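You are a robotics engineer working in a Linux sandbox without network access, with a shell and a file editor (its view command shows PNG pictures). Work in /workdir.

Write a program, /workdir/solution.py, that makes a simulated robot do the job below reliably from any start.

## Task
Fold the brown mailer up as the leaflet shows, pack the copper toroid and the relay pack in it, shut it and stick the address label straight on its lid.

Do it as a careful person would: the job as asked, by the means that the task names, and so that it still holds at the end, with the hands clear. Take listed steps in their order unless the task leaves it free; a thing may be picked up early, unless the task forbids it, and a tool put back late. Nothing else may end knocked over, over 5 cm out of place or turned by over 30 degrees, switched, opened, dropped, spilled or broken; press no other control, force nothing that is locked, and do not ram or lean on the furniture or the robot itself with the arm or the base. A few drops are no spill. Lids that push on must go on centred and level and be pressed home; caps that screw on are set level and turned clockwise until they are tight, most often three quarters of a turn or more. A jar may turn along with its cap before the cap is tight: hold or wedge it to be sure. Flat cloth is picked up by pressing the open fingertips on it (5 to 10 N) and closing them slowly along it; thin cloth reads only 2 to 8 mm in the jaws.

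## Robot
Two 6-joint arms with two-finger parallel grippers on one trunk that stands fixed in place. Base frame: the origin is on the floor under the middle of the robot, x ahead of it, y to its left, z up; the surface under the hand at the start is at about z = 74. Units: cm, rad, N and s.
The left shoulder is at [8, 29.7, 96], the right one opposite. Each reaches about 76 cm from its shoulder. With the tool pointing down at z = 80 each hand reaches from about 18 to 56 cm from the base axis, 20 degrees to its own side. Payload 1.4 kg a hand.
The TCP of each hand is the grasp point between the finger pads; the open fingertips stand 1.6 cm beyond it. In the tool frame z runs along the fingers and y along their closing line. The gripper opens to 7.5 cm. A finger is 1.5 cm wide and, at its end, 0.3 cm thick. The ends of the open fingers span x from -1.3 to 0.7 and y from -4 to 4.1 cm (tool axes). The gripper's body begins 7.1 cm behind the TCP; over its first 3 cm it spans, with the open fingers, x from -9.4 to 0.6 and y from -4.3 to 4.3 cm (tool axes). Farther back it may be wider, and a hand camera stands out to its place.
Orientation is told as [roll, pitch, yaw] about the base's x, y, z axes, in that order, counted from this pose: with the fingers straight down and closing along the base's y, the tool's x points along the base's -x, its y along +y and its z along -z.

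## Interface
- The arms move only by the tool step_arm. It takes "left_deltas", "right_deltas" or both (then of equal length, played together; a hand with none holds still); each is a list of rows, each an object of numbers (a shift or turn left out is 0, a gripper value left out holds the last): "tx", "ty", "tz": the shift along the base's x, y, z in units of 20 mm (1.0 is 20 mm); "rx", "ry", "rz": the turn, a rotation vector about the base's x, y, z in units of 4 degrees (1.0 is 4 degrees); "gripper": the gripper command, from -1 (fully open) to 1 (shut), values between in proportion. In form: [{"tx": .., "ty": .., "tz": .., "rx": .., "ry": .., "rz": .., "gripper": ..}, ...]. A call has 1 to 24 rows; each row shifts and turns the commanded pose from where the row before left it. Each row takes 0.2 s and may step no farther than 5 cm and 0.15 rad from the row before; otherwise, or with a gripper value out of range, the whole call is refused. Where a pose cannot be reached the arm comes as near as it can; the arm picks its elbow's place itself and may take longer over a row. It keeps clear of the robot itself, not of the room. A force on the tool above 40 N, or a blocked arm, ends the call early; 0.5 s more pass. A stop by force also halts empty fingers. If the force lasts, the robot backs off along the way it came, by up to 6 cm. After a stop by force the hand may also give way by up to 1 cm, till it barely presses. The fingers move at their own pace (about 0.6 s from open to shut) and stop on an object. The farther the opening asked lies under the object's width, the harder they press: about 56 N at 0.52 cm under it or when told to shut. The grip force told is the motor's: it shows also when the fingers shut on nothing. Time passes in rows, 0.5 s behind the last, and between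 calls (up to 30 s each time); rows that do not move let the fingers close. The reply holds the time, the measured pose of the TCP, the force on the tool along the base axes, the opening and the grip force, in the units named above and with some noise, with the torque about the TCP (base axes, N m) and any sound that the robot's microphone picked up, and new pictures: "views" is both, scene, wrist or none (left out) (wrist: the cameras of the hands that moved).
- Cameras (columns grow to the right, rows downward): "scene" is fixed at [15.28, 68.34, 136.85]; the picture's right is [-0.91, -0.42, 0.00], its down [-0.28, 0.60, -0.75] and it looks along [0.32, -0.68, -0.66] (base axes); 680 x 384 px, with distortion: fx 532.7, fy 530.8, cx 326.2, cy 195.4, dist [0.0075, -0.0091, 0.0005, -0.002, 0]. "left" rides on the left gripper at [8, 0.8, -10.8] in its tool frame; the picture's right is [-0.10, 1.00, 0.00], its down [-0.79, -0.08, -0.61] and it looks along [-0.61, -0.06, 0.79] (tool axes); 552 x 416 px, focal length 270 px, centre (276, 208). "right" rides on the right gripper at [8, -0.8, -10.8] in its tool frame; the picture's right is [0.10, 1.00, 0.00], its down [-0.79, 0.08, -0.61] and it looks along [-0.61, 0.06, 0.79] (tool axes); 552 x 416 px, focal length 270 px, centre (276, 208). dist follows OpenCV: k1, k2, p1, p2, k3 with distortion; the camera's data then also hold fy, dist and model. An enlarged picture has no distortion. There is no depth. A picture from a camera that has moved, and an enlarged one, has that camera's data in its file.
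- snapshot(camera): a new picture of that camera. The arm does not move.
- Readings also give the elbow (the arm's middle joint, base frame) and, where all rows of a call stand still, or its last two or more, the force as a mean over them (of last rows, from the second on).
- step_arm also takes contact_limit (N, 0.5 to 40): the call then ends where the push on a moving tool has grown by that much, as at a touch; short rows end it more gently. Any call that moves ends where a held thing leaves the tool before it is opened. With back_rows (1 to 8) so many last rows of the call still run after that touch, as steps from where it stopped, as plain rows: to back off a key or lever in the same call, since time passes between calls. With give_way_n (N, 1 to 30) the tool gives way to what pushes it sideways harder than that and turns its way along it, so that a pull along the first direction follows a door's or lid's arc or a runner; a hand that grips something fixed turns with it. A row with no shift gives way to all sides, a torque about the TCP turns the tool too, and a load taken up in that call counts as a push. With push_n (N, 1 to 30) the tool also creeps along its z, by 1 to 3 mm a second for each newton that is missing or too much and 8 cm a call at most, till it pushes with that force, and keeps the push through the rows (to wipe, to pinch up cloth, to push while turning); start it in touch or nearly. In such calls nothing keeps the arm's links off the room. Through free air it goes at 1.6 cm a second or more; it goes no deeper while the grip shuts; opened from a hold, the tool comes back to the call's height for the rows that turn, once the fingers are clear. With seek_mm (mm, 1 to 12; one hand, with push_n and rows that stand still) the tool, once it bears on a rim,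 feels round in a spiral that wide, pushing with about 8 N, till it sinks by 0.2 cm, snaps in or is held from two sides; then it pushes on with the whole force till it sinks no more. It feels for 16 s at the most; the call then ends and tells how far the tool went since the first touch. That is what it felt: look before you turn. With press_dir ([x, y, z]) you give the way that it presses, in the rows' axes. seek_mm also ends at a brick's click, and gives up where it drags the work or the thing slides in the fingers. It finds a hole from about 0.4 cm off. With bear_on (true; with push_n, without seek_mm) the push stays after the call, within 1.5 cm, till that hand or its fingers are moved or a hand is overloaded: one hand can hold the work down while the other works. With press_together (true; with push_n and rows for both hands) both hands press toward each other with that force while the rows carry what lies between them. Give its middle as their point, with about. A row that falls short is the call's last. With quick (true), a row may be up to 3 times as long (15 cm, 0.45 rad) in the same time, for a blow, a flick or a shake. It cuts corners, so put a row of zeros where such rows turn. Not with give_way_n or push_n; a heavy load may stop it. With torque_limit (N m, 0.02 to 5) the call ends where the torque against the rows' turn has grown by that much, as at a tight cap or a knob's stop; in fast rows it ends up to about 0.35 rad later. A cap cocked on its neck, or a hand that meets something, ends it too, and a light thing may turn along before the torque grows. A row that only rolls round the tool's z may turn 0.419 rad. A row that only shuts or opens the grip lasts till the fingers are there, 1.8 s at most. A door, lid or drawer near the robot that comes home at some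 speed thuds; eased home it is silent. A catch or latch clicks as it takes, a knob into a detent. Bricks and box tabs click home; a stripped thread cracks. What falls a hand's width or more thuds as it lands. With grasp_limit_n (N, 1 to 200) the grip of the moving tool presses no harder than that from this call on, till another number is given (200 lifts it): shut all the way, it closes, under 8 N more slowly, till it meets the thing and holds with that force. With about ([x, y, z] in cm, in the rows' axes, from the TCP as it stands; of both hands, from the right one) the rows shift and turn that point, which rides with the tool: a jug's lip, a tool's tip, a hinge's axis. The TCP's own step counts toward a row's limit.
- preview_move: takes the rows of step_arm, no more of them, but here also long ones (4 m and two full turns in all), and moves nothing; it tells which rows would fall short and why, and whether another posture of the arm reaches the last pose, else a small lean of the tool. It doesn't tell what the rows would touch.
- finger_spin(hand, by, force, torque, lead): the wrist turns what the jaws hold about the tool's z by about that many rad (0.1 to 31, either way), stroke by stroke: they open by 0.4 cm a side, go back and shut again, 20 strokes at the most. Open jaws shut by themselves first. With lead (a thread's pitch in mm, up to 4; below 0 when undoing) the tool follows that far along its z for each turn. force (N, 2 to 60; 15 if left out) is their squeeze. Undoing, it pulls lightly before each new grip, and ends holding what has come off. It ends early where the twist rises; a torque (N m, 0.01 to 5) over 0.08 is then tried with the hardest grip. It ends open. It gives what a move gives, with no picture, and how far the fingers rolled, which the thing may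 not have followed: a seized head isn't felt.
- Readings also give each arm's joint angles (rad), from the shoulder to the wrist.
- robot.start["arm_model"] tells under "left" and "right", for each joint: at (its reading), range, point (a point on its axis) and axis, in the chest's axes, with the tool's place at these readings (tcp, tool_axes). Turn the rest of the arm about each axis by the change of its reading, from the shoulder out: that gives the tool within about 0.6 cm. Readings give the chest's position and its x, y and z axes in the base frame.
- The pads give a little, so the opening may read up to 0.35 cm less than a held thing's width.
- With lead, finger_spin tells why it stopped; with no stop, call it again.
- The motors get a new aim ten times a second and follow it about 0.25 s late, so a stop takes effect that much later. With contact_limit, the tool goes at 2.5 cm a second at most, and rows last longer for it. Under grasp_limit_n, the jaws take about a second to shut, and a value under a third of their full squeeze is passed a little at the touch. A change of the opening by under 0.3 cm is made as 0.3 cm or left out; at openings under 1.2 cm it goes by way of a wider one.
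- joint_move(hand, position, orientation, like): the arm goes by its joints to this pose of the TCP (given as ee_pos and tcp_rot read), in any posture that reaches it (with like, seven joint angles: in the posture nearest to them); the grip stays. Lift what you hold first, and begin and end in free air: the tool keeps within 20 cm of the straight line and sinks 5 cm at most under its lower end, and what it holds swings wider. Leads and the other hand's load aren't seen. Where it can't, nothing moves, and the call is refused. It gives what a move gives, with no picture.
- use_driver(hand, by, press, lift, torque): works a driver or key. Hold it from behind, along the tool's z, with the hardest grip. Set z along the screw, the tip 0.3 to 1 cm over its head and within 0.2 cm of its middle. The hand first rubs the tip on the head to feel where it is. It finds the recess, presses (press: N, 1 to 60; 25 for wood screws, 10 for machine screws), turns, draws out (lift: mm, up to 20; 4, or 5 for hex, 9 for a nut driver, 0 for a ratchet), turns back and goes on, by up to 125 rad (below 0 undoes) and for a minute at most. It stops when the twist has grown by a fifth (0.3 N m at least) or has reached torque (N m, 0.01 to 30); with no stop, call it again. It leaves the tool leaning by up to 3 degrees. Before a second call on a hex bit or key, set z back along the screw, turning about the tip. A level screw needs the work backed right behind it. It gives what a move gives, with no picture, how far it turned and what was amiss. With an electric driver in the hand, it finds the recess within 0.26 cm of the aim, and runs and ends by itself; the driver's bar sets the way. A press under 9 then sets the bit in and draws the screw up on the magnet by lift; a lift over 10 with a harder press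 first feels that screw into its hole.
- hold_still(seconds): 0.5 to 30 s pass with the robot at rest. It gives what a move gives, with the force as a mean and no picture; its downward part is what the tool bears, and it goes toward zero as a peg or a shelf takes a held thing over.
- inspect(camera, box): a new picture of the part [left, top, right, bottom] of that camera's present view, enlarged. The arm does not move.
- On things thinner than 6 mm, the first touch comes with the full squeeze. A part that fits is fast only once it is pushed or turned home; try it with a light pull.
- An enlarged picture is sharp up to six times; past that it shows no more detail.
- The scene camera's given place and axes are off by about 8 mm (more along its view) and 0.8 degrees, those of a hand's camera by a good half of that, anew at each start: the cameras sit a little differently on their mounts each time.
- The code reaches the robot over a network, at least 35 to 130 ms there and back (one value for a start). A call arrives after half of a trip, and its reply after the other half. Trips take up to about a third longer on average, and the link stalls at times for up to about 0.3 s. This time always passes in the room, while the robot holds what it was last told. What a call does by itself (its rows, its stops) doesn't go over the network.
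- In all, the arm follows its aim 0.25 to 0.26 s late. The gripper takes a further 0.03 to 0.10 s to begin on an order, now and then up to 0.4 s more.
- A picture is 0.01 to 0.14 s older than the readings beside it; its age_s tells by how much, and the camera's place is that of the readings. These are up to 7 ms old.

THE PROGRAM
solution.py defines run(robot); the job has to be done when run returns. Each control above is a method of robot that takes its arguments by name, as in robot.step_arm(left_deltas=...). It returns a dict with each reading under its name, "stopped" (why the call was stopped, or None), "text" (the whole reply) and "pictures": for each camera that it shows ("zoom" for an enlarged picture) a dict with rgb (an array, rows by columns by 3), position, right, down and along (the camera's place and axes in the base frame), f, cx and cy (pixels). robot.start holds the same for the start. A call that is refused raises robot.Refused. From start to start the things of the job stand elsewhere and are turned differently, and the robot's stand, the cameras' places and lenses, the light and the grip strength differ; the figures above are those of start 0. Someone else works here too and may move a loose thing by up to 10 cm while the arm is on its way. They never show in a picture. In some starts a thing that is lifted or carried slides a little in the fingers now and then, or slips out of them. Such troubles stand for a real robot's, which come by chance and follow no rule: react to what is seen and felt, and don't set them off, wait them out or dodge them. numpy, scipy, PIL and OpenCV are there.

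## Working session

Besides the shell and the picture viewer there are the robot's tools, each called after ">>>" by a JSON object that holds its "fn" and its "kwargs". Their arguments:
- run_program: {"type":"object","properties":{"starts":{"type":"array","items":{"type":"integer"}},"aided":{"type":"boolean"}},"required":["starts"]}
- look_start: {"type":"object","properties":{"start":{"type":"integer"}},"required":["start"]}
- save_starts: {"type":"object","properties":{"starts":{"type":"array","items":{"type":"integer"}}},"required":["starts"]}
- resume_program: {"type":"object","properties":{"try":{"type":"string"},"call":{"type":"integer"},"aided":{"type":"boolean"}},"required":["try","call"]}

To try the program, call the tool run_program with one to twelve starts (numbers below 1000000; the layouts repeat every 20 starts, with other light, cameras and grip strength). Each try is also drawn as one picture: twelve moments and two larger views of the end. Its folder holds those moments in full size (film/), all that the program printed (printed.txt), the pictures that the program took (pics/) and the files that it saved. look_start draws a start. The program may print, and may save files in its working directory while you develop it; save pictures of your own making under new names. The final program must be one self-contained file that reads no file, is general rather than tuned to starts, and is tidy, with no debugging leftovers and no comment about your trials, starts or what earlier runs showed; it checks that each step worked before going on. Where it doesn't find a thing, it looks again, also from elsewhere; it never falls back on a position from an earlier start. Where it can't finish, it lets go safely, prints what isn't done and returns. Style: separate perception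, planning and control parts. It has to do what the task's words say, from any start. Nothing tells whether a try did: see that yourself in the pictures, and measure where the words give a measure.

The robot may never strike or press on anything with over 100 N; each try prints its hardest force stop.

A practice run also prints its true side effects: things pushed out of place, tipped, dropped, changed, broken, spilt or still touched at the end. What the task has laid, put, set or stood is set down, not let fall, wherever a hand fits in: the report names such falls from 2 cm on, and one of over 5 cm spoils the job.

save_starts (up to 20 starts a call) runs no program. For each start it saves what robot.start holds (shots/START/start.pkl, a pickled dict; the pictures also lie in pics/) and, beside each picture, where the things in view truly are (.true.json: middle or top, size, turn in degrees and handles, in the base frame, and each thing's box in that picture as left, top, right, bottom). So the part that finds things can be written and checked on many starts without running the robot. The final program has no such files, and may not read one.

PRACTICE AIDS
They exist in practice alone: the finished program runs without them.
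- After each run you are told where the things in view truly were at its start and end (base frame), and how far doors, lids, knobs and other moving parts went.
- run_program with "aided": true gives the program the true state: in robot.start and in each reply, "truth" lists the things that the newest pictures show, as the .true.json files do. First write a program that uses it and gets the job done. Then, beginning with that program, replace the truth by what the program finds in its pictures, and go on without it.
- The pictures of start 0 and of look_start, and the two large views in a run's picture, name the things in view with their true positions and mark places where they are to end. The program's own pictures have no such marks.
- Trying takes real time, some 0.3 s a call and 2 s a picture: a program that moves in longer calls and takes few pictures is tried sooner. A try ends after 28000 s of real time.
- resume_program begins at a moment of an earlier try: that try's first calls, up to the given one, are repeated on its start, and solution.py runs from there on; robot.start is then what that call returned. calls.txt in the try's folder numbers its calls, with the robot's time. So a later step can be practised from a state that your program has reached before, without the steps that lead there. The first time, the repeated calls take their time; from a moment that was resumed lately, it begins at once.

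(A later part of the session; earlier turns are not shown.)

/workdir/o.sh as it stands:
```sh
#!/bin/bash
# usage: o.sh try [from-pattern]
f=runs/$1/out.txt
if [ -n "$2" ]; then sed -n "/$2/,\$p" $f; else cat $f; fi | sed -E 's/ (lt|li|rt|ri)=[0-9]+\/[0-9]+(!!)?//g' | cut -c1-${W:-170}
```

```bash
cd /workdir && cat src/60_job.py && cat exp/live.py exp/p2.py
```

```text
# ---------------------------------------------------------------- the job


class Job:
    """Decides from the state of things what is to be done next."""

    MOST_TRIES = 6

    def __init__(self, robot):
        self.rig = Rig(robot)
        self.belief, self.room = self.rig.belief, self.rig.room
        self.watcher = Watcher(self.rig)
        self.bench = Bench(self.rig, self.watcher)
        self.handling = Handling(self.bench)
        self.tries, self.done, self.parked, self.layout = collections.Counter(), set(), set(), None
        self.moving = []  # the hinges that the present task may move
        self.misses, self.front_was = 0, -90.0  # tries that have not raised the front wall, and its angle before the last
        self.unchecked = False  # whether an item has been handled since the last look into the mailer
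        self.laying = None  # the plan for laying the label, once it has been taken

    def angle(self, name):
        return deg(self.belief.angles[name])

    @property
    def handy(self):
        """Whether the front wall can be gripped."""
        return self.angle("front") > 55 and self.angle("lid") < 66

    def short(self, name, wanted, enough):
        """Whether a panel needs more folding; after some tries a smaller angle will do."""
        return self.angle(name) < (wanted if self.tries[name] < 3 else enough)

    def next_task(self):
        """The next task's name, what does it, and the hinges that it may move; None when all is done."""
        open_sides = [side for side in ("right", "left") if side + " outer" not in self.watcher.locked]
        if "calibration" not in self.done:
            return "calibration", self.calibrate, []
        if "clearing" not in self.done:
            return "clearing", self.clear_the_way, []
        if len(open_sides) == 2 and self.angle("back") < 9 and self.angle("front") < (70 if self.tries["folding over"] < 3 else 55):
            return "front", self.fold_front, ["front"]
        if len(open_sides) == 2 and ("back" not in self.done or self.angle("back") < 50):
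            return "back", self.fold_back, ["back", "lid"]
        for side, end in [(side, "back") for side in open_sides] + [(side, "front") for side in open_sides[::-1]]:
            name = f"{side} {end} ear"
            if self.short(name, 82, 77):
                return name, functools.partial(self.fold_ear, side, end), [end, name]
        if open_sides and self.angle("back") < (81 if self.tries["uprighting"] < 2 else 0):
            return "uprighting", self.upright_back, ["back"]
        if open_sides:
            return "rolling", functools.partial(self.roll, open_sides), ["back"]
        if self.unchecked:
            return "contents", self.check_contents, []
        for item in ITEMS:
            if item.name not in self.done:
                return item.name, functools.partial(self.pack, item), []
        if self.angle("lid") < 40:
            for side in ("right", "left"):
                if self.short(side + " wing", 82, 79):
                    return side + " wing", functools.partial(self.fold_wing, side), ["lid", side + " wing"]
            if self.short("tuck", 50, 42):
                return "tuck", self.fold_tuck, ["lid", "tuck", *WINGS]
        if self.angle("lid") < 66:
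            return "lid", self.shut, ["lid", "tuck"]
        if self.short("lid", 86, 78):
            return "lid", self.press_lid, ["lid"]
        if "label" not in self.done:
            return "label", self.stick_label, ["lid"]
        if "smoothing" not in self.done:
            return "smoothing", self.smooth_label, ["lid"]
        return None

    def work(self):
        """Carries out one task after the other, and looks after each what it has achieved."""
        while (task := self.next_task()) is not None:
            name, action, self.moving = task
            self.tries[name] += 1
            if self.tries[name] > self.MOST_TRIES + {"front": 20, "back": 4, "clearing": 6}.get(name, 0):
                raise Trouble(f"{name}: it did not work out in several tries")
            try:
                action()
                self.bench.release(*HANDS)
                self.room.caution = 0.0
            except Trouble as trouble:
                print(f"{name}: {trouble}")
                self.bench.back_off()
            self.review(self.moving)

    def review(self, hinges):
        """Measures the mailer anew; tries again if that fails."""
        for _ in range(2):
            try:
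                return self.watcher.observe(hinges)
            except Trouble as trouble:
                print(f"looking: {trouble}")
                self.bench.back_off()
        return self.watcher.observe(hinges)

    def prepare(self, planner):
        """A planner's plan for the mailer where it lies; first moves it if there is none, or if it lies awkwardly."""
        goal, home, reached = None, self.layout.home, []
        near = lambda a, b: gap(a, b)[0] < 0.9 and gap(a, b)[1] < rad(3)
        suits = lambda frame: not any(near(frame, other) for other in reached) and planner(frame) is not None
        for moves in range(10):
            box = self.belief.box
            plan, cost = planner(box), awkwardness(box, home)
            if plan is not None and (cost < 4 or moves > 4 or not self.handy):
                return plan
            if goal is not None and near(box, goal):
                reached.append(goal)
            if goal is None or not suits(goal):
                goal = best_frame(self.room, home, self.belief.angles, suits, urgent=plan is None)
            if plan is not None and (goal is None or cost < awkwardness(goal, home) + 4):
                return planner(box)
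            if goal is None:
                break
            self.move(goal)
        raise Trouble("there is no room for the hands")

    def stroke(self, ways):
        """The first of some ways to work on a panel that there is room for, once the mailer lies well."""
        return self.prepare(lambda frame: fitting(self.room, frame, ways(self.belief.angles), self.belief.angles))

    def move(self, goal):
        angles = self.belief.angles
        path = plan_slide(self.room, self.belief.box, goal, angles)
        carry = Carry(self.room, path, angles) if self.handy else None
        if carry is not None and len(carry.path) > 1:
            self.bench.carry(carry)
        else:
            self.bench.slide(Slide(self.room, path, angles))
        self.review(["front"] if self.angle("front") > 5 else [])

    def calibrate(self):
        self.watcher.calibrate()
        self.done.add("calibration")

    def clear_the_way(self):
        """Chooses where the mailer is to be folded, and moves an item that is in the way or hard to reach from there."""
        for item in set(ITEMS) - set(self.watcher.places):
            self.watcher.search_item(item)
        self.layout = self.layout or Layout(self.room, self.belief.box)
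        for item, place in self.watcher.places.items():
            if item.name not in self.parked and not self.layout.suits(self.room, item, place) and self.park(item):
                return
        self.done.add("clearing")

    def park(self, item):
        """Moves an item to a better spot; tells whether there was a way."""
        card = standing_card(self.belief.box, [self.belief.angles])
        place = self.watcher.places[item]
        parking = functools.partial(plan_parking, self.room, item, layout=self.layout, card=card)
        dragging = functools.partial(plan_drag, self.room, item, card=card)
        if parking(place) is not None:
            self.handling.transfer(item, parking, False)
            self.parked.add(item.name)
        elif dragging(place) is not None:
            self.handling.drag(item, dragging)
        else:
            return False
        return True

    def fold_front(self):
        self.misses += self.angle("front") < self.front_was + 4
        self.front_was = self.angle("front")
        hands = HANDS if (self.belief.box[1, 3] > -2) == (self.misses // 3 % 2 == 0) else HANDS[::-1]
        fold, *pinch = self.stroke(functools.partial(front_wall_raisings, hands)).chosen
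        if pinch:
            return self.bench.pinch(*pinch, self.misses)
        self.tries["folding over"] += 1
        self.bench.fold_over(fold)

    def fold_back(self):
        if self.belief.angles["back"] < TIPPING:
            self.bench.tilt_base(self.stroke(base_tilts))
        elif self.angle("back") < 58:
            self.bench.push(self.stroke(functools.partial(back_wall_pushes, end=132)))
        else:
            self.bench.push(self.stroke(wall_creases), 20)
            self.done.add("back")

    def fold_ear(self, side, end):
        if end == "back":
            self.bench.push(self.stroke(functools.partial(back_ear_pushes, side)), 2)
        else:
            self.bench.swing(self.stroke(functools.partial(front_ear_swings, side)), 2)

    def upright_back(self):
        self.bench.push(self.stroke(back_wall_uprightings), 10)

    def roll(self, sides):
        plan = self.stroke(functools.partial(rolls, sides))
        self.moving += family(plan.hand + " outer")
        self.bench.roll(plan)

    def pack(self, item):
        planner = lambda place, box: plan_packing(self.room, item, place, box, self.belief.angles)
        if item not in self.watcher.places:
            self.watcher.search_item(item)
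        place = self.watcher.places[item]
        if planner(place, self.belief.box) is None and not self.layout.can_pack(self.room, item, place) and self.park(item):
            return
        self.prepare(lambda box: planner(self.watcher.places[item], box))
        self.unchecked = True
        self.handling.transfer(item, lambda place: planner(place, self.belief.box), True)
        self.watcher.forget_item(item)

    def check_contents(self):
        inside = self.watcher.contents()
        for item in inside:
            self.watcher.forget_item(item)
        self.done = self.done - {item.name for item in ITEMS} | {item.name for item in inside}
        self.unchecked, self.tries["contents"] = False, 0

    def fold_wing(self, side):
        self.bench.swing(self.stroke(functools.partial(wing_swings, side)), 25)

    def fold_tuck(self):
        self.bench.swing(self.stroke(tuck_swings), 25)

    def shut(self):
        plan, hinges = self.stroke(shuttings), self.moving
        self.moving = hinges + ["back", *WINGS]
        self.bench.shut(plan)
        self.moving = hinges

    def press_lid(self):
        self.bench.press_lid(*self.prepare(lambda box: lid_press(self.room, box, (0, -2), 13)))

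    def stick_label(self):
        if self.laying is None:
            self.watcher.find_label_again()
            takers = list(itertools.islice((peel for peel in peels() if peel.can_take(self.room, self.watcher.label)), 4))
            takers = takers[self.tries["label"] - 1:] + takers[:self.tries["label"] - 1]
            peel = self.prepare(lambda box: next((peel for peel in takers if fitting(self.room, box, layings(peel), self.belief.angles)), None))
            self.handling.peel(peel)
            self.laying = fitting(self.room, self.belief.box, layings(peel), self.belief.angles)
        if not self.handling.hover(self.laying):
            self.laying = None
            raise Trouble("the fingers did not get the label")
        self.done.add("label")
        self.handling.lay(self.laying)

    def smooth_label(self):
        label = self.watcher.label_on_lid()
        if label is None:
            self.done.remove("label")
            raise Trouble("the label is not on the lid")
        self.handling.smooth(label)
        self.done.add("smoothing")


def run(robot):
    job = Job(robot)
    try:
        job.watcher.find_mounts()
        job.watcher.survey()
        job.work()
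        print("The mailer is folded, packed, shut and labelled.")
    except Trouble as trouble:
        print(f"Not done: {trouble}")
        job.bench.back_off()
    with contextlib.suppress(Trouble):
        job.rig.travel(**{hand: rest_pose(hand) for hand in HANDS})
import pickle,time,os,traceback
np.set_printoptions(precision=2,suppress=True,linewidth=200)
AL=lambda n:n.replace(' wall top',' top').replace(' lid wing',' wing').replace(' wall','').replace(' flap','')
AB=lambda n:''.join(w[0] for w in n.replace('wing','g').split()) if ' ' in n else n
FR=lambda f:None if f is None else np.r_[f[:2,3],deg(yaw_of(f))].round(1)
T0=time.time()
import builtins
def print(*a,**k):
    with open("out.txt","a") as f: builtins.print(*a,file=f)
class Spy:
    def __init__(s,robot,n=0): s.r=robot; s.n=n; s.start=robot.start; s.Refused=robot.Refused; s.truth={}; s.fresh={}; s.t=0; s.eat(robot.start)
    def eat(s,r):
        s.fresh.update({t['name'].replace('brown mailer ',''):t for t in (r.get('truth') or [])}); s.truth.update(s.fresh); s.t=r.get('time',s.t)
    def __getattr__(s,name):
        def f(**k):
            s.n+=1; r=getattr(s.r,name)(**k)
            if name not in('snapshot','inspect'): s.fresh={}
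            s.eat(r)
            if 'left_ee_pos' in r and name!='snapshot':
                open('log.txt','a').write('%d %.1f %s '%(s.n,r['time'],''.join(h[0]+str(len(k[h+'_deltas'])) for h in HANDS if h+'_deltas' in k) or name)+' | '.join('%s w%.2f f%s'%(r[h+'_ee_pos'],r[h+'_grip_width'],r[h+'_wrist_force']) for h in HANDS)+'\n')
            for l in r['text'].split('\n'):
                if name not in('inspect','snapshot') and l.strip() and not l.startswith(('time','left_','right_','chest','truth','picture','stops so far','left joints','right joints')): print('   [%d] %s'%(s.n,l[:110]))
            return r
        return f
def overlay(belief,p,name,polys=()):
    im=cv2.cvtColor(p.rgb,cv2.COLOR_RGB2BGR).copy(); poses=Model(belief.box,belief.angles).poses
    for c in [apply(t,c[3]) for t,c in zip(poses,PANELS.values())]+list(polys):
        cv2.polylines(im,[np.clip(p.project(c)*16,-1e5,1e5).astype('i4')],True,(0,255,0),1,cv2.LINE_AA,4)
    cv2.imwrite(name+'.jpg',im)
def compare(w,tag):
    fr=w.rig.robot.fresh; T={AL(n):t['now'] for n,t in fr.items() if 'now' in t}; m=fr.get('brown mailer'); A=w.belief.angles; b=FR(w.belief.box)
    s='  %s[%d] box %s'%(tag,w.rig.robot.n,b)
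    if m: s+=' err %s%s'%(np.r_[b[:2]-m['centre'][:2],(b[2]-m['yaw']+180)%360-180].round(1),' TILT %s'%m['tilt'] if m['tilt'] else '')
    if T: s+=' '+' '.join('%s=%d/%d%s'%(AB(n),T[n],deg(A[n]),'!!'*int(abs(T[n]-deg(A[n]))>5)) for n in HINGES if n in T and (abs(T[n]-deg(A[n]))>2.5 or (tag=='obs' and abs(T[n])>3 and n not in w.locked)))
    else: s+=' '+' '.join('%s=%d'%(AB(n),deg(A[n])) for n in HINGES if tag=='obs' and abs(A[n])>.05 and n not in w.locked)
    print(s,flush=True)
def keep(w,pics,before,tag,**more):
    n=w.rig.robot.n
    pickle.dump(dict(pics=[{k:v for k,v in p.__dict__.items() if k not in('smooth','warmth','colours')} for p in pics],mean=before.mean,cov=before.cov,truth=dict(w.rig.robot.fresh),**more),open('k%03d_%s.pkl'%(n,tag),'wb'))
    for p in pics: overlay(w.belief,p,'s%03d_%s_%s'%(n,tag,p.source))
def hook(cls,name):
    def deco(f):
        old=getattr(cls,name); setattr(cls,name,lambda s,*a,**k:f(old,s,*a,**k))
    return deco
PICS=[]; PEEK=set()
@hook(Rig,'picture')
def _(old,s,*a):
    p=old(s,*a); PICS.append(p); return p
@hook(Watcher,'look')
def _(old,s,*hands,**k):
    PICS.clear(); b=s.belief.copy()
    try: old(s,*hands,**k)
    finally: compare(s,'look'); keep(s,PICS,b,'look')
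@hook(Watcher,'observe')
def _(old,s,hinges=()):
    PICS.clear(); b=s.belief.copy(); old(s,hinges); compare(s,'obs'); keep(s,PICS,b,'obs',hinges=hinges,locked=set(s.locked))
@hook(Watcher,'survey')
def _(old,s):
    PICS.clear()
    try: old(s)
    finally: keep(s,PICS,s.belief,'survey')
    compare(s,'survey'); print('   edge',s.table.edge,'side',s.table.side,'label',FR(s.label),[(i.name,FR(f)) for i,f in s.places.items()])
@hook(Watcher,'sight_item')
def _(old,s,item,hand):
    PICS.clear(); r=old(s,item,hand); t=s.rig.robot.fresh.get(item.name,{}); print('  item',item.name,r,FR(s.places[item]),t.get('centre'),t.get('yaw')); keep(s,PICS,s.belief,'item'); return r
@hook(Watcher,'contents')
def _(old,s):
    PICS.clear(); r=old(s); fr=s.rig.robot.fresh; print('  contents',[i.name for i in r],[(apply(inv(s.belief.box),fr[i.name]['centre']),fr[i.name]['tilt']) for i in ITEMS if i.name in fr]); keep(s,PICS,s.belief,'contents'); return r
@hook(Watcher,'sight_label')
def _(old,s,hand,frame,*a,**k):
    PICS.clear(); r=old(s,hand,frame,*a,**k); t=s.rig.robot.fresh.get('address label',{})
    print('  label',hand,None if r is None else np.r_[r[:3,3],deg(yaw_of(r))],t.get('centre'),t.get('yaw'),t.get('tilt')); keep(s,PICS,s.belief,'label',frame=frame)
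    for p in PICS: overlay(s.belief,p,'s%03d_label_%s'%(s.rig.robot.n,p.source),[apply(frame if r is None else r,LABEL_HALF*np.array([[1,1,0],[1,-1,0],[-1,-1,0],[-1,1,0]]))])
    return r
def snap(w,tag):
    p=w.close_up('scene',apply(w.belief.box,np.array([(u,v,z) for u in(-16,16) for v in(-9,12) for z in(0,12)])))
    if p is not None: cv2.imwrite('s%03d_%s.jpg'%(w.rig.robot.n,tag.replace(' ','_')),p.rgb[...,::-1])
    return ' '.join('%s=%d'%(AB(AL(n)),t['now']) for n,t in w.rig.robot.fresh.items() if 'now' in t and abs(t['now'])>3 and AL(n) not in w.locked)
BOTH=set()
def note(s,tag,hand,**v):
    if tag in BOTH:
        PICS.clear(); ps=[s.rig.picture(h) for h in HANDS]; keep(s.watcher,ps,s.belief,tag,hand=hand)
    a=s.arms[hand]; B=inv(s.belief.box); r=s.rig.reply
    print('     %s[%d] %s tip %s w %.2f f %s'%(tag,s.rig.robot.n,hand[0],apply(B@a.tool,FINGERTIP).round(1),a.opening,r[hand+'_wrist_force']),' '.join('%s %s'%(k,np.round(x,1)) for k,x in v.items() if k!='label'),snap(s.watcher,tag) if tag in PEEK else '',flush=True)
Bench.note=note
@hook(Bench,'back_off')
def _(old,s):
    print('     trouble:',snap(s.watcher,'trouble'),[l.name for l in traceback.extract_tb(__import__('sys').exc_info()[2])][1:]); old(s)
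@hook(Job,'move')
def _(old,s,goal):
    print('  move',FR(s.belief.box),'->',FR(goal)); old(s,goal)
def save(job,name):
    rig,w=job.rig,job.watcher
    pickle.dump(dict(n=rig.robot.n,start={k:v for k,v in rig.robot.start.items()},mean=job.belief.mean,cov=job.belief.cov,reply={k:v for k,v in rig.reply.items() if k!='pictures'},
      arms={h:{k:v for k,v in a.__dict__.items() if k not in('belief','kinematics')} for h,a in rig.arms.items()},table=w.table.__dict__,places={i.name:f for i,f in w.places.items()},label=w.label,locked=w.locked,
      job={k:v for k,v in job.__dict__.items() if k not in('rig','belief','room','watcher','bench','handling','peel','laying','layout')},layout=job.layout and job.layout.__dict__),open(name,'wb'))
def restore(robot,path):
    st=pickle.load(open(path,'rb')); spy=Spy(robot,st['n']); spy.start=st['start']; job=Job(spy); w=job.watcher
    job.belief.mean,job.belief.cov=st['mean'],st['cov']; job.rig.reply=st['reply']; job.__dict__.update(st['job'])
    if st.get('layout'): job.layout=Layout.__new__(Layout); job.layout.verdicts={}; job.layout.__dict__.update(st['layout'])
    for h,a in job.rig.arms.items(): a.__dict__.update(st['arms'][h])
    tb=Table.__new__(Table); tb.__dict__.update(st['table']); tb.__dict__.setdefault('side',min(-58,st['label'][1,3]-24)); job.room.things['table']=tb; w.note_label(st['label']); w.locked=st['locked']
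    for i in ITEMS:
        if i.name in st['places']: w.note_item(i,st['places'][i.name])
    return job
CMD={h:[] for h in HANDS}
@hook(Arm,'row')
def _(old,s,*a,**k):
    r=old(s,*a,**k); CMD[s.hand].append((s.command,s.width)); return r
@hook(Rig,'send')
def _(old,s,rows,**k):
    try: return old(s,rows,**k)
    finally:
        for h,c in CMD.items():
            if c:
                P=s.room.postures(h,[x[0] for x in c],[x[1] for x in c]); lee=(s.room.BEAM.distance(P.centres)-P.radii).min(-1)
                if lee.min()<1.5 or 'out of reach' in s.reply['text']:
                    pickle.dump((s.robot.n,h,c[:],lee,[l for l in s.reply['text'].split('\n') if 'out of reach' in l]),open('beam.pkl','ab'))
            c.clear()
STOP=[]; CAP=[3000]
@hook(Job,'next_task')
def _(old,s):
    t=old(s); save(s,'cp%03d.pkl'%s.rig.robot.n); print('TASK',t and t[0],'call',s.rig.robot.n,'t %.0f'%s.rig.robot.t,'real %.0f cpu %.0f'%(time.time()-T0,time.process_time()),flush=True)
    return None if t and (t[0] in STOP or time.time()-T0>CAP[0]) else t
real_run=run
FROM=[None]
def run(robot):
    try:
        if robot.start['time']>1: resume(robot,*FROM)
        else: real_run(Spy(robot))
    except Exception: print('CRASH',traceback.format_exc()[-1500:])
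def resume(robot,tr,n,retry=True):
    job=restore(robot,'/workdir/runs/%s/cp%03d.pkl'%(tr,n))
    try: job.work(); print('DONE')
    except Trouble as t: print('Not done:',t); job.bench.back_off()
    job.rig.travel(**{h:rest_pose(h) for h in HANDS})
PEEK|={'pressed','left','rolled','pinched','curled','tilted','under','handed','led','wedged'}
Job.MOST_TRIES=5
CAP[0]=2500
```

```bash
cd /workdir && for s in 180 181 184 185 186 188 189 190 191 196 198 199; do echo "== $s"; grep -n -E "^ *(wedged|led|pressed)|TROUBLE|Trouble" runs/140_start$s/out.txt | cut -c1-260 | tail -12; done
```

```text
== 180
278:     wedged[739] l tip [-0.3  1.5 12. ] w 4.55 f [8.6, -2.0, 3.2]  tuck=106 front=89 lid=10 lg=89 rg=88 back=91
291:     led[764] l tip [-0.6 -1.8  7.8] w 3.51 f [1.8, 1.6, 7.3]  tuck=126 front=90 lid=58 lg=89 rg=88 back=91
292:     pressed[766] l tip [-0.7 -3.2  5.5] w 6.38 f [2.9, 0.2, 12.9]  front=89 tuck=88 lid=91 rg=88 lg=89 back=91
== 181
240:     wedged[584] l tip [-0.5  1.4 11.9] w 4.56 f [9.8, -3.0, 2.7]  tuck=106 front=89 lid=11 lg=89 rg=88 back=91
256:     led[622] l tip [-0.4 -1.8  7.9] w 3.43 f [2.2, 3.3, 7.0]  tuck=138 lid=50 front=91 lg=89 back=91 rg=87
257:     pressed[624] l tip [-0.5 -2.6  7. ] w 6.44 f [1.0, 2.4, 19.8]  lid=55 front=91 tuck=105 lg=89 back=91 rg=88
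278:     wedged[673] l tip [-0.7  0.7 11. ] w 4.52 f [10.5, -5.2, 0.9]  front=90 lid=38 tuck=92 lg=89 rg=88 back=90
286:     led[692] l tip [-0.5 -1.7  7.8] w 3.39 f [1.9, 0.6, 4.5]  front=89 tuck=105 lid=65 lg=89 rg=88 back=91
287:     pressed[694] l tip [-0.9 -3.8  5.6] w 6.36 f [3.2, -0.8, 14.4]  front=89 tuck=88 lid=91 lg=89 rg=88
== 184
250:     wedged[648] r tip [ 0.2  1.3 12.1] w 4.49 f [9.5, 3.1, 2.4]  tuck=104 front=89 lid=13 rg=88 lg=89 back=91
261:     led[671] r tip [ 0.6 -1.9  7.8] w 3.44 f [1.9, -2.7, 8.1]  tuck=131 front=90 lid=57 rg=88 lg=89 back=91
262:     pressed[673] r tip [ 0.7 -3.3  5.7] w 6.38 f [3.0, 1.0, 11.7]  front=89 tuck=88 lid=91 rg=88 lg=89 back=91
== 185
205:     wedged[554] l tip [-0.4  1.3 11.7] w 4.56 f [11.3, -3.5, 3.2]  tuck=107 front=89 lid=13 lg=90 rg=87 back=91
219:     led[574] l tip [-0.5 -1.9  7.8] w 3.56 f [1.4, 2.9, 8.3]  tuck=127 lid=60 front=91 lg=90 rg=88 back=91
220:     pressed[576] l tip [-0.7 -3.2  5.8] w 6.36 f [2.1, -0.3, 13.8]  front=89 tuck=88 lid=91 rg=88 lg=90 back=90
== 186
235:     wedged[603] l tip [-0.8  1.3 11.9] w 4.51 f [10.4, -1.5, 3.1]  tuck=106 front=89 lid=12 lg=89 rg=88
244:     led[629] l tip [-0.5 -1.9  7.8] w 3.44 f [0.9, -0.3, 6.2]  tuck=125 front=89 lid=61 lg=89 rg=88
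245:     pressed[631] l tip [-0.7 -3.2  5.6] w 6.38 f [1.2, -0.3, 12.9]  front=89 tuck=88 lid=91 lg=89 rg=88 back=91
== 188
231:     wedged[595] r tip [ 0.5  1.4 12.2] w 4.49 f [7.3, 1.2, 2.6]  tuck=105 front=89 lid=12 rg=88 lg=85 back=91
240:     led[613] r tip [ 0.5 -1.6  7.7] w 3.51 f [1.3, -2.2, 7.6]  front=91 tuck=127 lid=62 rg=88 lg=88 back=91
241:     pressed[615] r tip [ 0.7 -2.8  5.8] w 6.38 f [3.1, 0.2, 13.8]  front=89 tuck=88 lid=91 back=91 rg=88 lg=88
== 189
271:     wedged[698] l tip [-0.8  0.9 11. ] w 4.52 f [9.3, -2.4, 0.5]  front=90 lid=48 tuck=82 rg=87 lg=89
279:     led[712] l tip [-0.4 -1.6  7.8] w 3.60 f [1.2, 1.4, 3.5]  tuck=83 front=90 lid=68 rg=88 lg=89
280:     pressed[714] l tip [-0.6 -3.5  6.4] w 6.41 f [1.5, 2.4, 17.4]  tuck=68 front=91 lid=83 rg=88 lg=89
286:     wedged[733] l tip [-1.   1.3 10.6] w 4.49 f [8.1, -2.1, -1.0]  front=90 lid=51 tuck=78 rg=87 lg=89 back=90
294:     led[751] l tip [-0.4 -1.7  7.8] w 3.65 f [1.9, 1.3, 3.4]  tuck=82 front=90 lid=70 lg=89 rg=88
295:     pressed[753] l tip [-0.9 -3.7  6.5] w 6.41 f [0.0, 3.0, 19.4]  tuck=68 front=91 lid=83 rg=88 lg=89
301:     wedged[771] l tip [-1.   1.6 10.8] w 4.47 f [11.5, -3.6, 0.1]  front=90 lid=51 tuck=71 rg=87 lg=89 back=90
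309:     led[790] l tip [-0.5 -1.7  7.7] w 3.62 f [2.7, 1.0, 4.1]  tuck=82 front=90 lid=72 lg=89 rg=88
310:     pressed[792] l tip [-1.  -3.8  6.6] w 6.35 f [1.3, 1.5, 18.0]  tuck=66 front=91 lid=83 rg=88 lg=89
321:     wedged[822] l tip [-0.9  1.4 10.7] w 4.47 f [7.4, -2.5, -1.8]  front=90 lid=51 tuck=73 rg=87 lg=89 back=90
329:     led[836] l tip [-0.5 -1.7  7.7] w 3.62 f [-1.0, 1.4, 3.1]  tuck=82 front=90 lid=72 lg=89 rg=88
330:     pressed[838] l tip [-1.  -3.7  6.5] w 6.38 f [1.3, 2.2, 17.8]  tuck=65 front=91 lid=83 rg=88 lg=89
== 190
247:     wedged[641] r tip [ 0.3  1.4 11.7] w 4.43 f [8.0, 2.9, 2.9]  tuck=109 front=89 lid=13 rg=88 lg=89 back=91
260:     led[664] r tip [ 0.5 -1.8  7.7] w 3.53 f [1.1, -0.7, 7.7]  tuck=124 lid=61 front=90 lg=89 rg=88 back=91
261:     pressed[666] r tip [ 0.6 -3.7  5.6] w 6.41 f [2.7, 0.2, 11.6]  front=89 tuck=88 lid=91 lg=89 rg=88 back=91
== 191
252:     wedged[670] l tip [-0.4  1.4 11.7] w 4.53 f [9.3, -1.9, 3.0]  tuck=111 lid=10 front=89 lg=89 rg=88
261:     led[687] l tip [-0.4 -1.9  7.8] w 3.46 f [1.5, 1.6, 7.7]  tuck=133 lid=57 front=90 rg=88 lg=89 back=91
262:     pressed[689] l tip [-0.6 -3.5  5.9] w 6.38 f [3.8, -0.7, 13.2]  lid=84 front=89 tuck=96 rg=88 lg=89 back=91
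== 196
217:     wedged[547] l tip [-0.3  1.4 11.9] w 4.51 f [7.5, -2.2, 2.0]  tuck=106 front=89 lid=12 lg=90 rg=87 back=91
228:     led[567] l tip [-0.5 -1.7  7.8] w 3.39 f [3.5, 1.8, 8.4]  tuck=132 front=90 lid=58 lg=90 rg=88 back=91
229:     pressed[569] l tip [-0.6 -3.2  5.7] w 6.47 f [1.9, 0.1, 13.9]  front=89 tuck=88 lid=91 lg=90 back=91 rg=88
== 198
229:     wedged[666] r tip [ 0.7  1.7 11.8] w 4.54 f [10.3, 2.5, 2.8]  tuck=110 front=89 lid=10 rg=84 lg=89
242:     led[689] r tip [ 0.3 -1.9  7.6] w 3.49 f [-1.7, -1.8, 7.1]  tuck=118 front=89 lid=65 lg=89 rg=88 back=91
243:     pressed[691] r tip [ 0.7 -3.6  5.7] w 6.38 f [1.3, -0.7, 13.6]  front=89 tuck=88 lid=91 lg=89 rg=88
== 199
247:     wedged[651] r tip [ 0.2  1.3 12. ] w 4.51 f [9.3, 2.8, 2.7]  tuck=104 lid=13 front=89 rg=87 lg=89 back=91
257:     led[675] r tip [ 0.5 -1.7  8. ] w 3.46 f [0.8, -1.1, 8.6]  tuck=124 lid=58 front=90 lg=89 rg=88 back=91
258:     pressed[677] r tip [ 0.8 -3.3  5.7] w 6.40 f [3.5, 2.5, 11.5]  lid=91 front=89 tuck=88 lg=89 rg=88 back=91
```

```bash
cd /workdir && grep -n "def choose_hold" -A32 src/35_strokes.py; grep -n "def settle" -B1 -A22 src/40_control.py; grep -n "def row" -A40 src/40_control.py; cat an86.py
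```

```text
240-
241:    def settle(self, *hands, within=0.12, tries=4):
242-        """In free air: corrects the hands until their fingertips are where they were sent."""
243-        for _ in range(tries):
244-            arms = [self.arms[hand] for hand in hands if self.arms[hand].miss > within]
245-            if not arms:
246-                break
247-            for arm in arms:
248-                arm.correct()
249-            self.send({arm.hand: [arm.row(arm.aim) for _ in range(2)] for arm in arms})
250-
251-    def wrap_picture(self, data, source):
252-        picture = Picture(data, source)
253-        joints = [arm.kinematics.chain(arm.q)[1] for hand, arm in self.arms.items() if hand != source]
254-        picture.sleeves = np.vstack([np.linspace(points[i], points[i + 1], 12) for points in joints for i in (1, 2)])
255-        if source != "scene":
256-            arm = self.arms[source]
257-            picture.tool, picture.basis, picture.mount = arm.reading, arm.basis(arm.q), arm.mount
258-            picture.opening = arm.opening
259-        self.belief.place_camera(picture)
260-        return picture
261-
262-    def picture(self, source, box=None):
263-        if box is None:
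86:    def rows(self, path, angles):
87-        """The commands for a list of steps and their course, and one more in which the wrist comes to rest."""
88-        moves = np.diff(angles + angles[-1:] * 2, axis=0)
89-        ahead = JOINT_DELAY * (moves[:-1] + moves[1:]) / 2
90-        ahead[0] += JOINT_DELAY * moves[0] / 2
91-        rows = []
92-        for step, q, extra in zip(path + path[-1:], angles[1:] + angles[-1:], ahead):
93-            self.width = self.width if step.width is None else step.width
94-            rows.append(self.row(q, step.force, step.at, extra))
95-        return rows
96-
97:    def row(self, q, force=None, at=None, ahead=0.0):
98-        """The next command on the way to these joint angles, while pushing with a force."""
99-        lead = np.zeros(6) if force is None else self.kinematics.lead(q, force, at)
100-        drive = np.clip(self.drive + (q - self.aim + 0.2 * (lead - self.lead)) / rad(0.05), -1, 1)
101-        self.trim = np.where(drive * self.drive > 0, self.trim, 0) * np.exp(-np.abs(q - self.aim) / rad(15))
102-        self.drive, self.aim, self.lead = drive, q, lead
103-        weight = self.weight(q)
104-        friction = JOINT_FRICTION + LOAD_FRICTION * np.abs(weight + lead)
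105-        q = q + 0.92 * drive * friction + SAG * weight + self.trim + lead + ahead
106-        return self.row_toward(self.kinematics.chain(np.clip(q, *(self.kinematics.limits + [0.02, -0.02]).T))[0])
107-
108:    def row_toward(self, target):
109-        """The row that takes the command as far toward a pose as one row may."""
110-        distance, angle = gap(self.command, target)
111-        target = blend(self.command, target, min(1.0, 4.9 / max(distance, 1e-9), 0.148 / max(angle, 1e-9)))
112-        shift = (target[:3, 3] - self.command[:3, 3]) / 2
113-        turn = deg(rotvec(target[:3, :3] @ self.command[:3, :3].T)) / 4
114-        self.command = target
115-        row = dict(zip(("tx", "ty", "tz", "rx", "ry", "rz"), map(float, np.r_[shift, turn])))
116-        row["gripper"] = float(np.clip(1 - 2 * self.width / OPEN, -1, 1))
117-        return row
118-
119-    def renewal(self):
120-        """The rows that give the last command anew, after a stop has dropped it."""
121-        last, self.command = self.command, self.reading
122-        return [self.row_toward(blend(self.reading, last, share)) for share in np.linspace(0.2, 1, 5)]
123-
124-
125-class Rig:
126-    """The robot: both arms and the cameras."""
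127-
128-    def __init__(self, robot):
129-        self.robot, self.belief = robot, Belief()
130-        self.arms = {hand: Arm(robot.start, hand, self.belief) for hand in HANDS}
131-        self.room = Room({hand: arm.kinematics for hand, arm in self.arms.items()}, self.belief)
132-        self.reply, self.clicks = robot.start, 0
133-
134-    def call(self, control, **arguments):
135-        try:
136-            return getattr(self.robot, control)(**arguments)
137-        except self.robot.Refused as refusal:
138-            for arm in self.arms.values():
139-                arm.lost = True
140-            raise Trouble(f"the robot refused: {refusal}") from refusal
141-
142-    def send(self, rows, **options):
143-        """One call; returns the row in which it ended because a held thing had left the fingers, or None.
144-        Any stop drops the commands of both hands; a hand that was only holding is then given its command again."""
145-        self.reply = self.call("step_arm", **{hand + "_deltas": r for hand, r in rows.items()}, **options)
146-        self.clicks += "click" in str(self.reply.get("heard"))
147-        stop, short = self.reply["stopped"], "out of reach" in self.reply["text"]
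148-        failed = short or (stop and "left the tool" not in stop)
exec(open('an33.py').read())
st,R,B,places=state('139_start165',524)
A=B.angles
p=Shutting('left',A,30,-8)
for row in [(18,102,3.6),(46,110,3.5),(55,120,3),(66,110,2.4)]: print(row,p.wedge(*row))
for s in p.leading[6:]+p.pressing[:6]: print(apply(s.target,[[0.6,k*s.width/2,TIP] for k in(-1,1)]).round(1).tolist(),round(s.width,1))
def show(A):
  for yaw in (-100,-92,-84):
    row=[]
    for x in (33,35,37,39,41):
        cell=''
        for y in (-12,-6,0,6,12):
            q=fitting(R,level(x,y,rad(yaw)),shuttings(A),A)
            cell+='  .' if q is None else ' %s%d'%(q.hand[0],abs(apply(q.hold.tool,FINGERTIP)[0]))
        row.append(cell)
    print(yaw,' |'.join(row))
t=time.time(); show(A); print(time.time()-t)
```

```bash
cd /workdir && ./o.sh 140_start181 "TASK tuck" | cut -c1-220 | head -70; grep -h -B1 "TASK lid" runs/140_start*/out.txt | grep obs | cut -c1-160
```

```text
TASK tuck call 550 t 1157 real 1604 cpu 94
  look[554] box [ 38.2   1.7 -91.8] err [-0.2  0.3  0.2]
     held[555] l tip [-2.9 -3.9  3.7] w 0.23 f [3.9, -0.3, 5.2]  
  look[558] box [ 38.5   1.8 -92.4] err [-0.6  0.4 -0.4] TILT 1
     gripped[560] r tip [ 5.9  5.2 16.7] w 0.20 f [-3.1, -4.1, 1.9]  
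     at[561] r tip [ 5.7  8.7 15.7] w 0.20 f [-0.8, -0.9, 5.0] angles [19.6 -2.8 45. ] lag [ 0.   0.6 -0.3] more [0. 0. 0.] 
     at[563] r tip [ 5.6  9.7 13.4] w 0.20 f [-3.0, -3.6, 4.6] angles [ 28  -4 109] lag [ 0.1  0.2 -0.6] more [0. 0. 0.] 
     pushed[564] r tip [ 5.6  9.7 13.4] w 0.20 f [-3.0, -3.6, 4.6]  
  obs[574] box [ 38.7   2.  -91.7] err [-0.2  0.3  0.3] tuck=59/62 lg=89/92 rg=88/88
TASK lid call 574 t 1240 real 1734 cpu 100
  look[579] box [ 38.7   2.  -91.7] err [-0.2  0.3  0.3]
     held[580] r tip [ 1.2 -5.4  2.8] w 0.00 f [-4.0, 0.6, -5.9]  
  look[583] box [ 38.9   1.8 -91.6] err [-0.1  0.1  0.4]
     wedged[584] l tip [-0.5  1.4 11.9] w 4.56 f [9.8, -3.0, 2.7]  tuck=106 front=89 lid=11 lg=89 rg=88 back=91
   [586] stopped in row 6 (left hand): the held thing left the tool; the commanded pose is now the measured one
     kept[588] l tip [-0.5  0.4 11.3] w 4.45 f [11.1, -2.9, 4.9] lag [ 0.1  0.  -0.1] more [ 0.1  0.1 -0.2] 
   [589] stopped in row 2 (left hand): the held thing left the tool; the commanded pose is now the measured one
   [591] stopped in row 6 (left hand): the held thing left the tool; the commanded pose is now the measured one
     kept[594] l tip [-0.5 -0.3 10.7] w 4.33 f [6.2, -0.5, 2.9] lag [ 0.   0.2 -0.1] more [ 0.2  0.6 -0.5] 
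   [595] stopped in row 2 (left hand): the held thing left the tool; the commanded pose is now the measured one
     kept[600] l tip [-0.6 -0.5  9.8] w 4.25 f [4.1, 0.8, 0.1] lag [ 0.2 -0.1  0.1] more [1.1 0.2 0.3] 
   [601] stopped in row 2 (left hand): the held thing left the tool; the commanded pose is now the measured one
     kept[606] l tip [-0.5 -0.8  9.2] w 3.90 f [7.0, 0.6, 0.3] lag [ 0.1 -0.3  0.1] more [ 1.3 -1.8  0.5] 
   [607] stopped in row 3 (left hand): the held thing left the tool; the commanded pose is now the measured one
   [609] stopped in row 5 (left hand): the held thing left the tool; the commanded pose is now the measured one
     kept[612] l tip [-0.4 -1.   8.7] w 3.55 f [9.9, -2.6, 0.7] lag [-0.1 -0.1  0. ] more [ 1.2 -2.4  0.3] 
   [613] stopped in row 2 (left hand): the held thing left the tool; the commanded pose is now the measured one
     kept[618] l tip [-0.2 -1.7  8.2] w 3.31 f [0.7, 0.2, -1.1] lag [-0.3  0.3  0.1] more [ 0.3 -0.9  1.1] 
     kept[622] l tip [-0.4 -1.8  7.9] w 3.43 f [2.2, 3.3, 7.0] lag [-0.1  0.  -0.2] more [-0.2 -1.4 -0.2] 
     led[622] l tip [-0.4 -1.8  7.9] w 3.43 f [2.2, 3.3, 7.0]  tuck=138 lid=50 front=91 lg=89 back=91 rg=87
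     pressed[624] l tip [-0.5 -2.6  7. ] w 6.44 f [1.0, 2.4, 19.8]  lid=55 front=91 tuck=105 lg=89 back=91 rg=88
lid: the lid did not go down
     trouble: front=90 tuck=84 rg=88 lid=30 back=91 ['shut', 'shut']
  obs[636] box [ 38.7   2.5 -81.3] err [-0.1  0.3 -0.3] lid=29/30 tuck=84/82 lg=89/72!! rg=88/72!!
TASK right wing call 636 t 1336 real 1855 cpu 109
right wing: there is no room for the hands
     trouble: lg=89 tuck=84 rg=88 lid=29 ['fold_wing', 'stroke', 'prepare']
  obs[643] box [ 38.7   2.5 -81.2] err [-0.1  0.3 -0.2] lid=29/31 tuck=84/81 lg=89/74!! rg=88/84
TASK left wing call 643 t 1370 real 2102 cpu 305
left wing: there is no room for the hands
     trouble: tuck=84 lg=89 rg=88 lid=29 ['fold_wing', 'stroke', 'prepare']
  obs[650] box [ 38.7   2.5 -81.2] err [-0.1  0.3 -0.2] lid=29/31 tuck=84/81 lg=89/87 rg=88/84
TASK lid call 650 t 1403 real 2306 cpu 484
  move [ 38.7   2.5 -81.2] -> [ 37.5   0.  -92. ]
  look[655] box [ 38.6   2.5 -81.2] err [-0.2  0.3 -0.2] front=90/93 rg=88/85
     slid[657] l tip [-6.7 -0.7  3.3] w 0.00 f [-7.0, 12.9, 6.9] lags [ 0.7 -0.4 -0.4 -0.6] right [ 6.6 -4.6 -2.7] 
     slid[658] l tip [-6.5 -0.6  3.3] w 0.00 f [-6.7, 11.7, 4.6] lags [ 0.5 -0.2 -0.  -0.4] right [ 7.2 -5.9  0.2] 
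  obs[663] box [ 37.3  -0.1 -90.9] err [-0.3  0.3  0.1] lid=29/31 tuck=84/80 lg=89/87 rg=88/85
  look[668] box [ 37.3  -0.1 -90.9] err [-0.3  0.3  0.1] front=90/93 tuck=84/80 rg=88/85
     held[669] r tip [ 1.3 -5.2  2.6] w 0.00 f [-3.3, 0.9, -3.2]  
  look[672] box [ 37.5  -0.3 -90.8] err [-0.2  0.1 -0.8] front=90/93 rg=88/85
     wedged[673] l tip [-0.7  0.7 11. ] w 4.52 f [10.5, -5.2, 0.9]  front=90 lid=38 tuck=92 lg=89 rg=88 back=90
     kept[678] l tip [-0.2  0.6 11.1] w 4.52 f [0.2, -1.3, -3.3] lag [-0.3 -0.   0.1] more [-0.4  3.3  2.1] 
     kept[682] l tip [-0.5 -0.1 10.3] w 4.25 f [8.1, -3.5, 1.0] lag [0.  0.1 0.3] more [-0.5  2.   2.7] 
     kept[683] l tip [-0.5 -0.4 10. ] w 4.17 f [6.0, -2.6, 0.1] lag [ 0.  -0.1 -0.1] more [-0.4  1.9  2.6] 
     kept[686] l tip [-0.5 -0.9  9.4] w 4.10 f [4.9, -1.2, 2.5] lag [ 0.  -0.1 -0.1] more [-0.4  1.2  2.1] 
     kept[687] l tip [-0.5 -1.1  8.9] w 3.43 f [4.2, -3.7, 0.4] lag [-0.   0.  -0.1] more [-0.4  1.2  1.9] 
     kept[690] l tip [-0.4 -1.2  8.6] w 3.35 f [1.2, -1.2, 5.2] lag [-0.1 -0.1 -0.2] more [-0.8  0.9  0.9] 
     kept[692] l tip [-0.5 -1.7  7.8] w 3.39 f [1.9, 0.6, 4.5] lag [-0.  -0.1 -0.1] more [-0.9  0.4  0.5] 
     led[692] l tip [-0.5 -1.7  7.8] w 3.39 f [1.9, 0.6, 4.5]  front=89 tuck=105 lid=65 lg=89 rg=88 back=91
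     pressed[694] l tip [-0.9 -3.8  5.6] w 6.36 f [3.2, -0.8, 14.4]  front=89 tuck=88 lid=91 lg=89 rg=88
  obs[703] box [ 37.9  -0.3 -88.2] err [-0.2  0.4 -0.2] front=89/90 lid=90/93 tuck=88/81!! lg=89/89 rg=88/90
TASK label call 703 t 1519 real 2415 cpu 491
  label right [ 36.72 -48.24  81.6  -88.3 ] [36.9, -48.6, 81.6] -89.0 0
  move [ 37.9  -0.3 -88.2] -> [ 37.5  -6.  -83. ]
  look[710] box [ 37.9  -0.3 -88.2] err [-0.2  0.4 -0.2] lid=90/93 tuck=88/81!!
     slid[712] l tip [-0.7 -1.7  5.6] w 0.00 f [-1.4, 4.3, 8.3] lags [ 0.  -0.6  0.4 -0.4] right [5.8 5.8 4.6] 
     slid[713] l tip [-0.1 -1.6  5.6] w 0.00 f [-5.1, 6.9, 6.4] lags [-0.1  0.  -0.1  0.1] right [-4.2  0.4  1.8] 
  obs[718] box [ 37.8  -5.9 -84.2] err [-0.1  0.4 -0.2] front=89/87 lid=91/93 tuck=88/81!! lg=89/90 rg=88/90
  label right [ 36.47 -48.07  81.56 -88.06] [36.9, -48.6, 81.6] -89.0 0
  obs[732] box [ 37.1   3.8 -91.7] err [-0.9  0.  -0.7] front=89/90 tuck=59/63 lt=79/88!! li=100/89!! lg=89/90 rt=83/89!! ri=95/90!! rg=88/91
  obs[574] box [ 38.7   2.  -91.7] err [-0.2  0.3  0.3] tuck=59/62 lt=82/88!! li=96/89!! lg=89/92 rt=80/89!! ri=98/89!! rg=88/88
  obs[650] box [ 38.7   2.5 -81.2] err [-0.1  0.3 -0.2] lid=29/31 tuck=84/81 lt=82/88!! li=96/89!! lg=89/87 rt=80/89!! ri=98/89!! rg=88/84
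  obs[641] box [ 37.4  -1.5 -91.5] err [-0.2  0.7  1.5] tuck=59/61 lt=83/88 li=95/89!! lg=89/91 rt=81/88!! ri=97/88!! rg=88/92
  obs[545] box [ 36.2   0.8 -96.9] err [ 0.3 -0.6 -0.9] tuck=58/56 lt=85/89 li=93/89 lg=90/91 rt=80/88!! ri=98/89!! rg=87/86
  obs[596] box [ 40.4   0.4 -92.8] err [-0.8 -0.2 -0.8] tuck=59/56 lt=83/88 li=95/89!! lg=89/91 rt=81/89!! ri=97/89!! rg=88/87
  obs[587] box [ 34.9  -5.6 -94.3] err [1.  0.  0.7] tuck=58/60 lt=84/89!! li=94/89!! lg=85/88 rt=81/89!! ri=97/89!! rg=88/87
  obs[622] box [ 37.9   3.5 -90.3] err [-0.4 -0.3 -0.3] tuck=60/65!! lt=82/88!! li=96/88!! lg=90/92 rt=81/89!! ri=97/90!! rg=87/90
  obs[675] box [ 37.9   3.5 -80.9] err [-0.3 -0.3 -0.9] lid=35/35 tuck=81/79 lt=82/88!! li=96/88!! lg=89/89 rt=81/88!! rg=87/89
  obs[723] box [ 39.1   5.9 -90.4] err [-0.4 -0.3 -0.4] lid=51/53 tuck=79/74 lt=82/88!! li=96/88!! lg=89/89 rt=81/88!! ri=97/90!! rg=87/91
  obs[762] box [ 40.8   5.6 -90.2] err [-0.4 -0.3 -0.2] lid=47/50 tuck=71/66!! lt=82/88!! li=96/88!! lg=89/90 rt=81/88!! ri=97/90!! rg=87/91
  obs[801] box [ 42.5   5.3 -89.9] err [-0.4 -0.4 -0.9] lid=46/48 tuck=73/71 lt=82/88!! li=96/88!! lg=89/90 rt=81/88!! ri=97/90!! rg=87/90
  obs[847] box [ 39.5   6.  -89.6] err [-0.3 -0.4 -0.6] lid=51/53 tuck=76/72 lt=82/88!! li=96/89!! lg=89/89 rt=81/88!! ri=97/90!! rg=87/91
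  obs[631] box [ 37.2   0.7 -95.1] err [-1.3  1.1 -0.1] tuck=59/61 lt=83/89!! li=96/89!! lg=89/92 rt=81/88!! ri=97/89!! rg=88/87
  obs[661] box [ 37.7   5.9 -92.5] err [-1.2 -0.4 -0.5] tuck=58/61 lt=85/88 li=93/90 lg=89/93 rt=79/88!! ri=99/89!! rg=88/88
  obs[541] box [ 37.1   0.6 -96.2] err [0.2 0.5 0.8] tuck=57/56 lt=83/90!! li=95/90 lg=90/88 rt=80/88!! ri=99/89!! rg=87/86
  obs[658] box [ 39.8   1.3 -96.8] err [-0.7  0.1  0.2] tuck=59/114!! lt=81/88!! li=97/89!! lg=89/93 rt=78/88!! ri=101/89!! rg=84/85
  obs[642] box [ 37.1   0.4 -92.4] err [-1.6  0.2  0.6] tuck=58/61 lt=83/88!! li=95/90!! lg=89/93 rt=82/88!! ri=96/89!! rg=87/88
```

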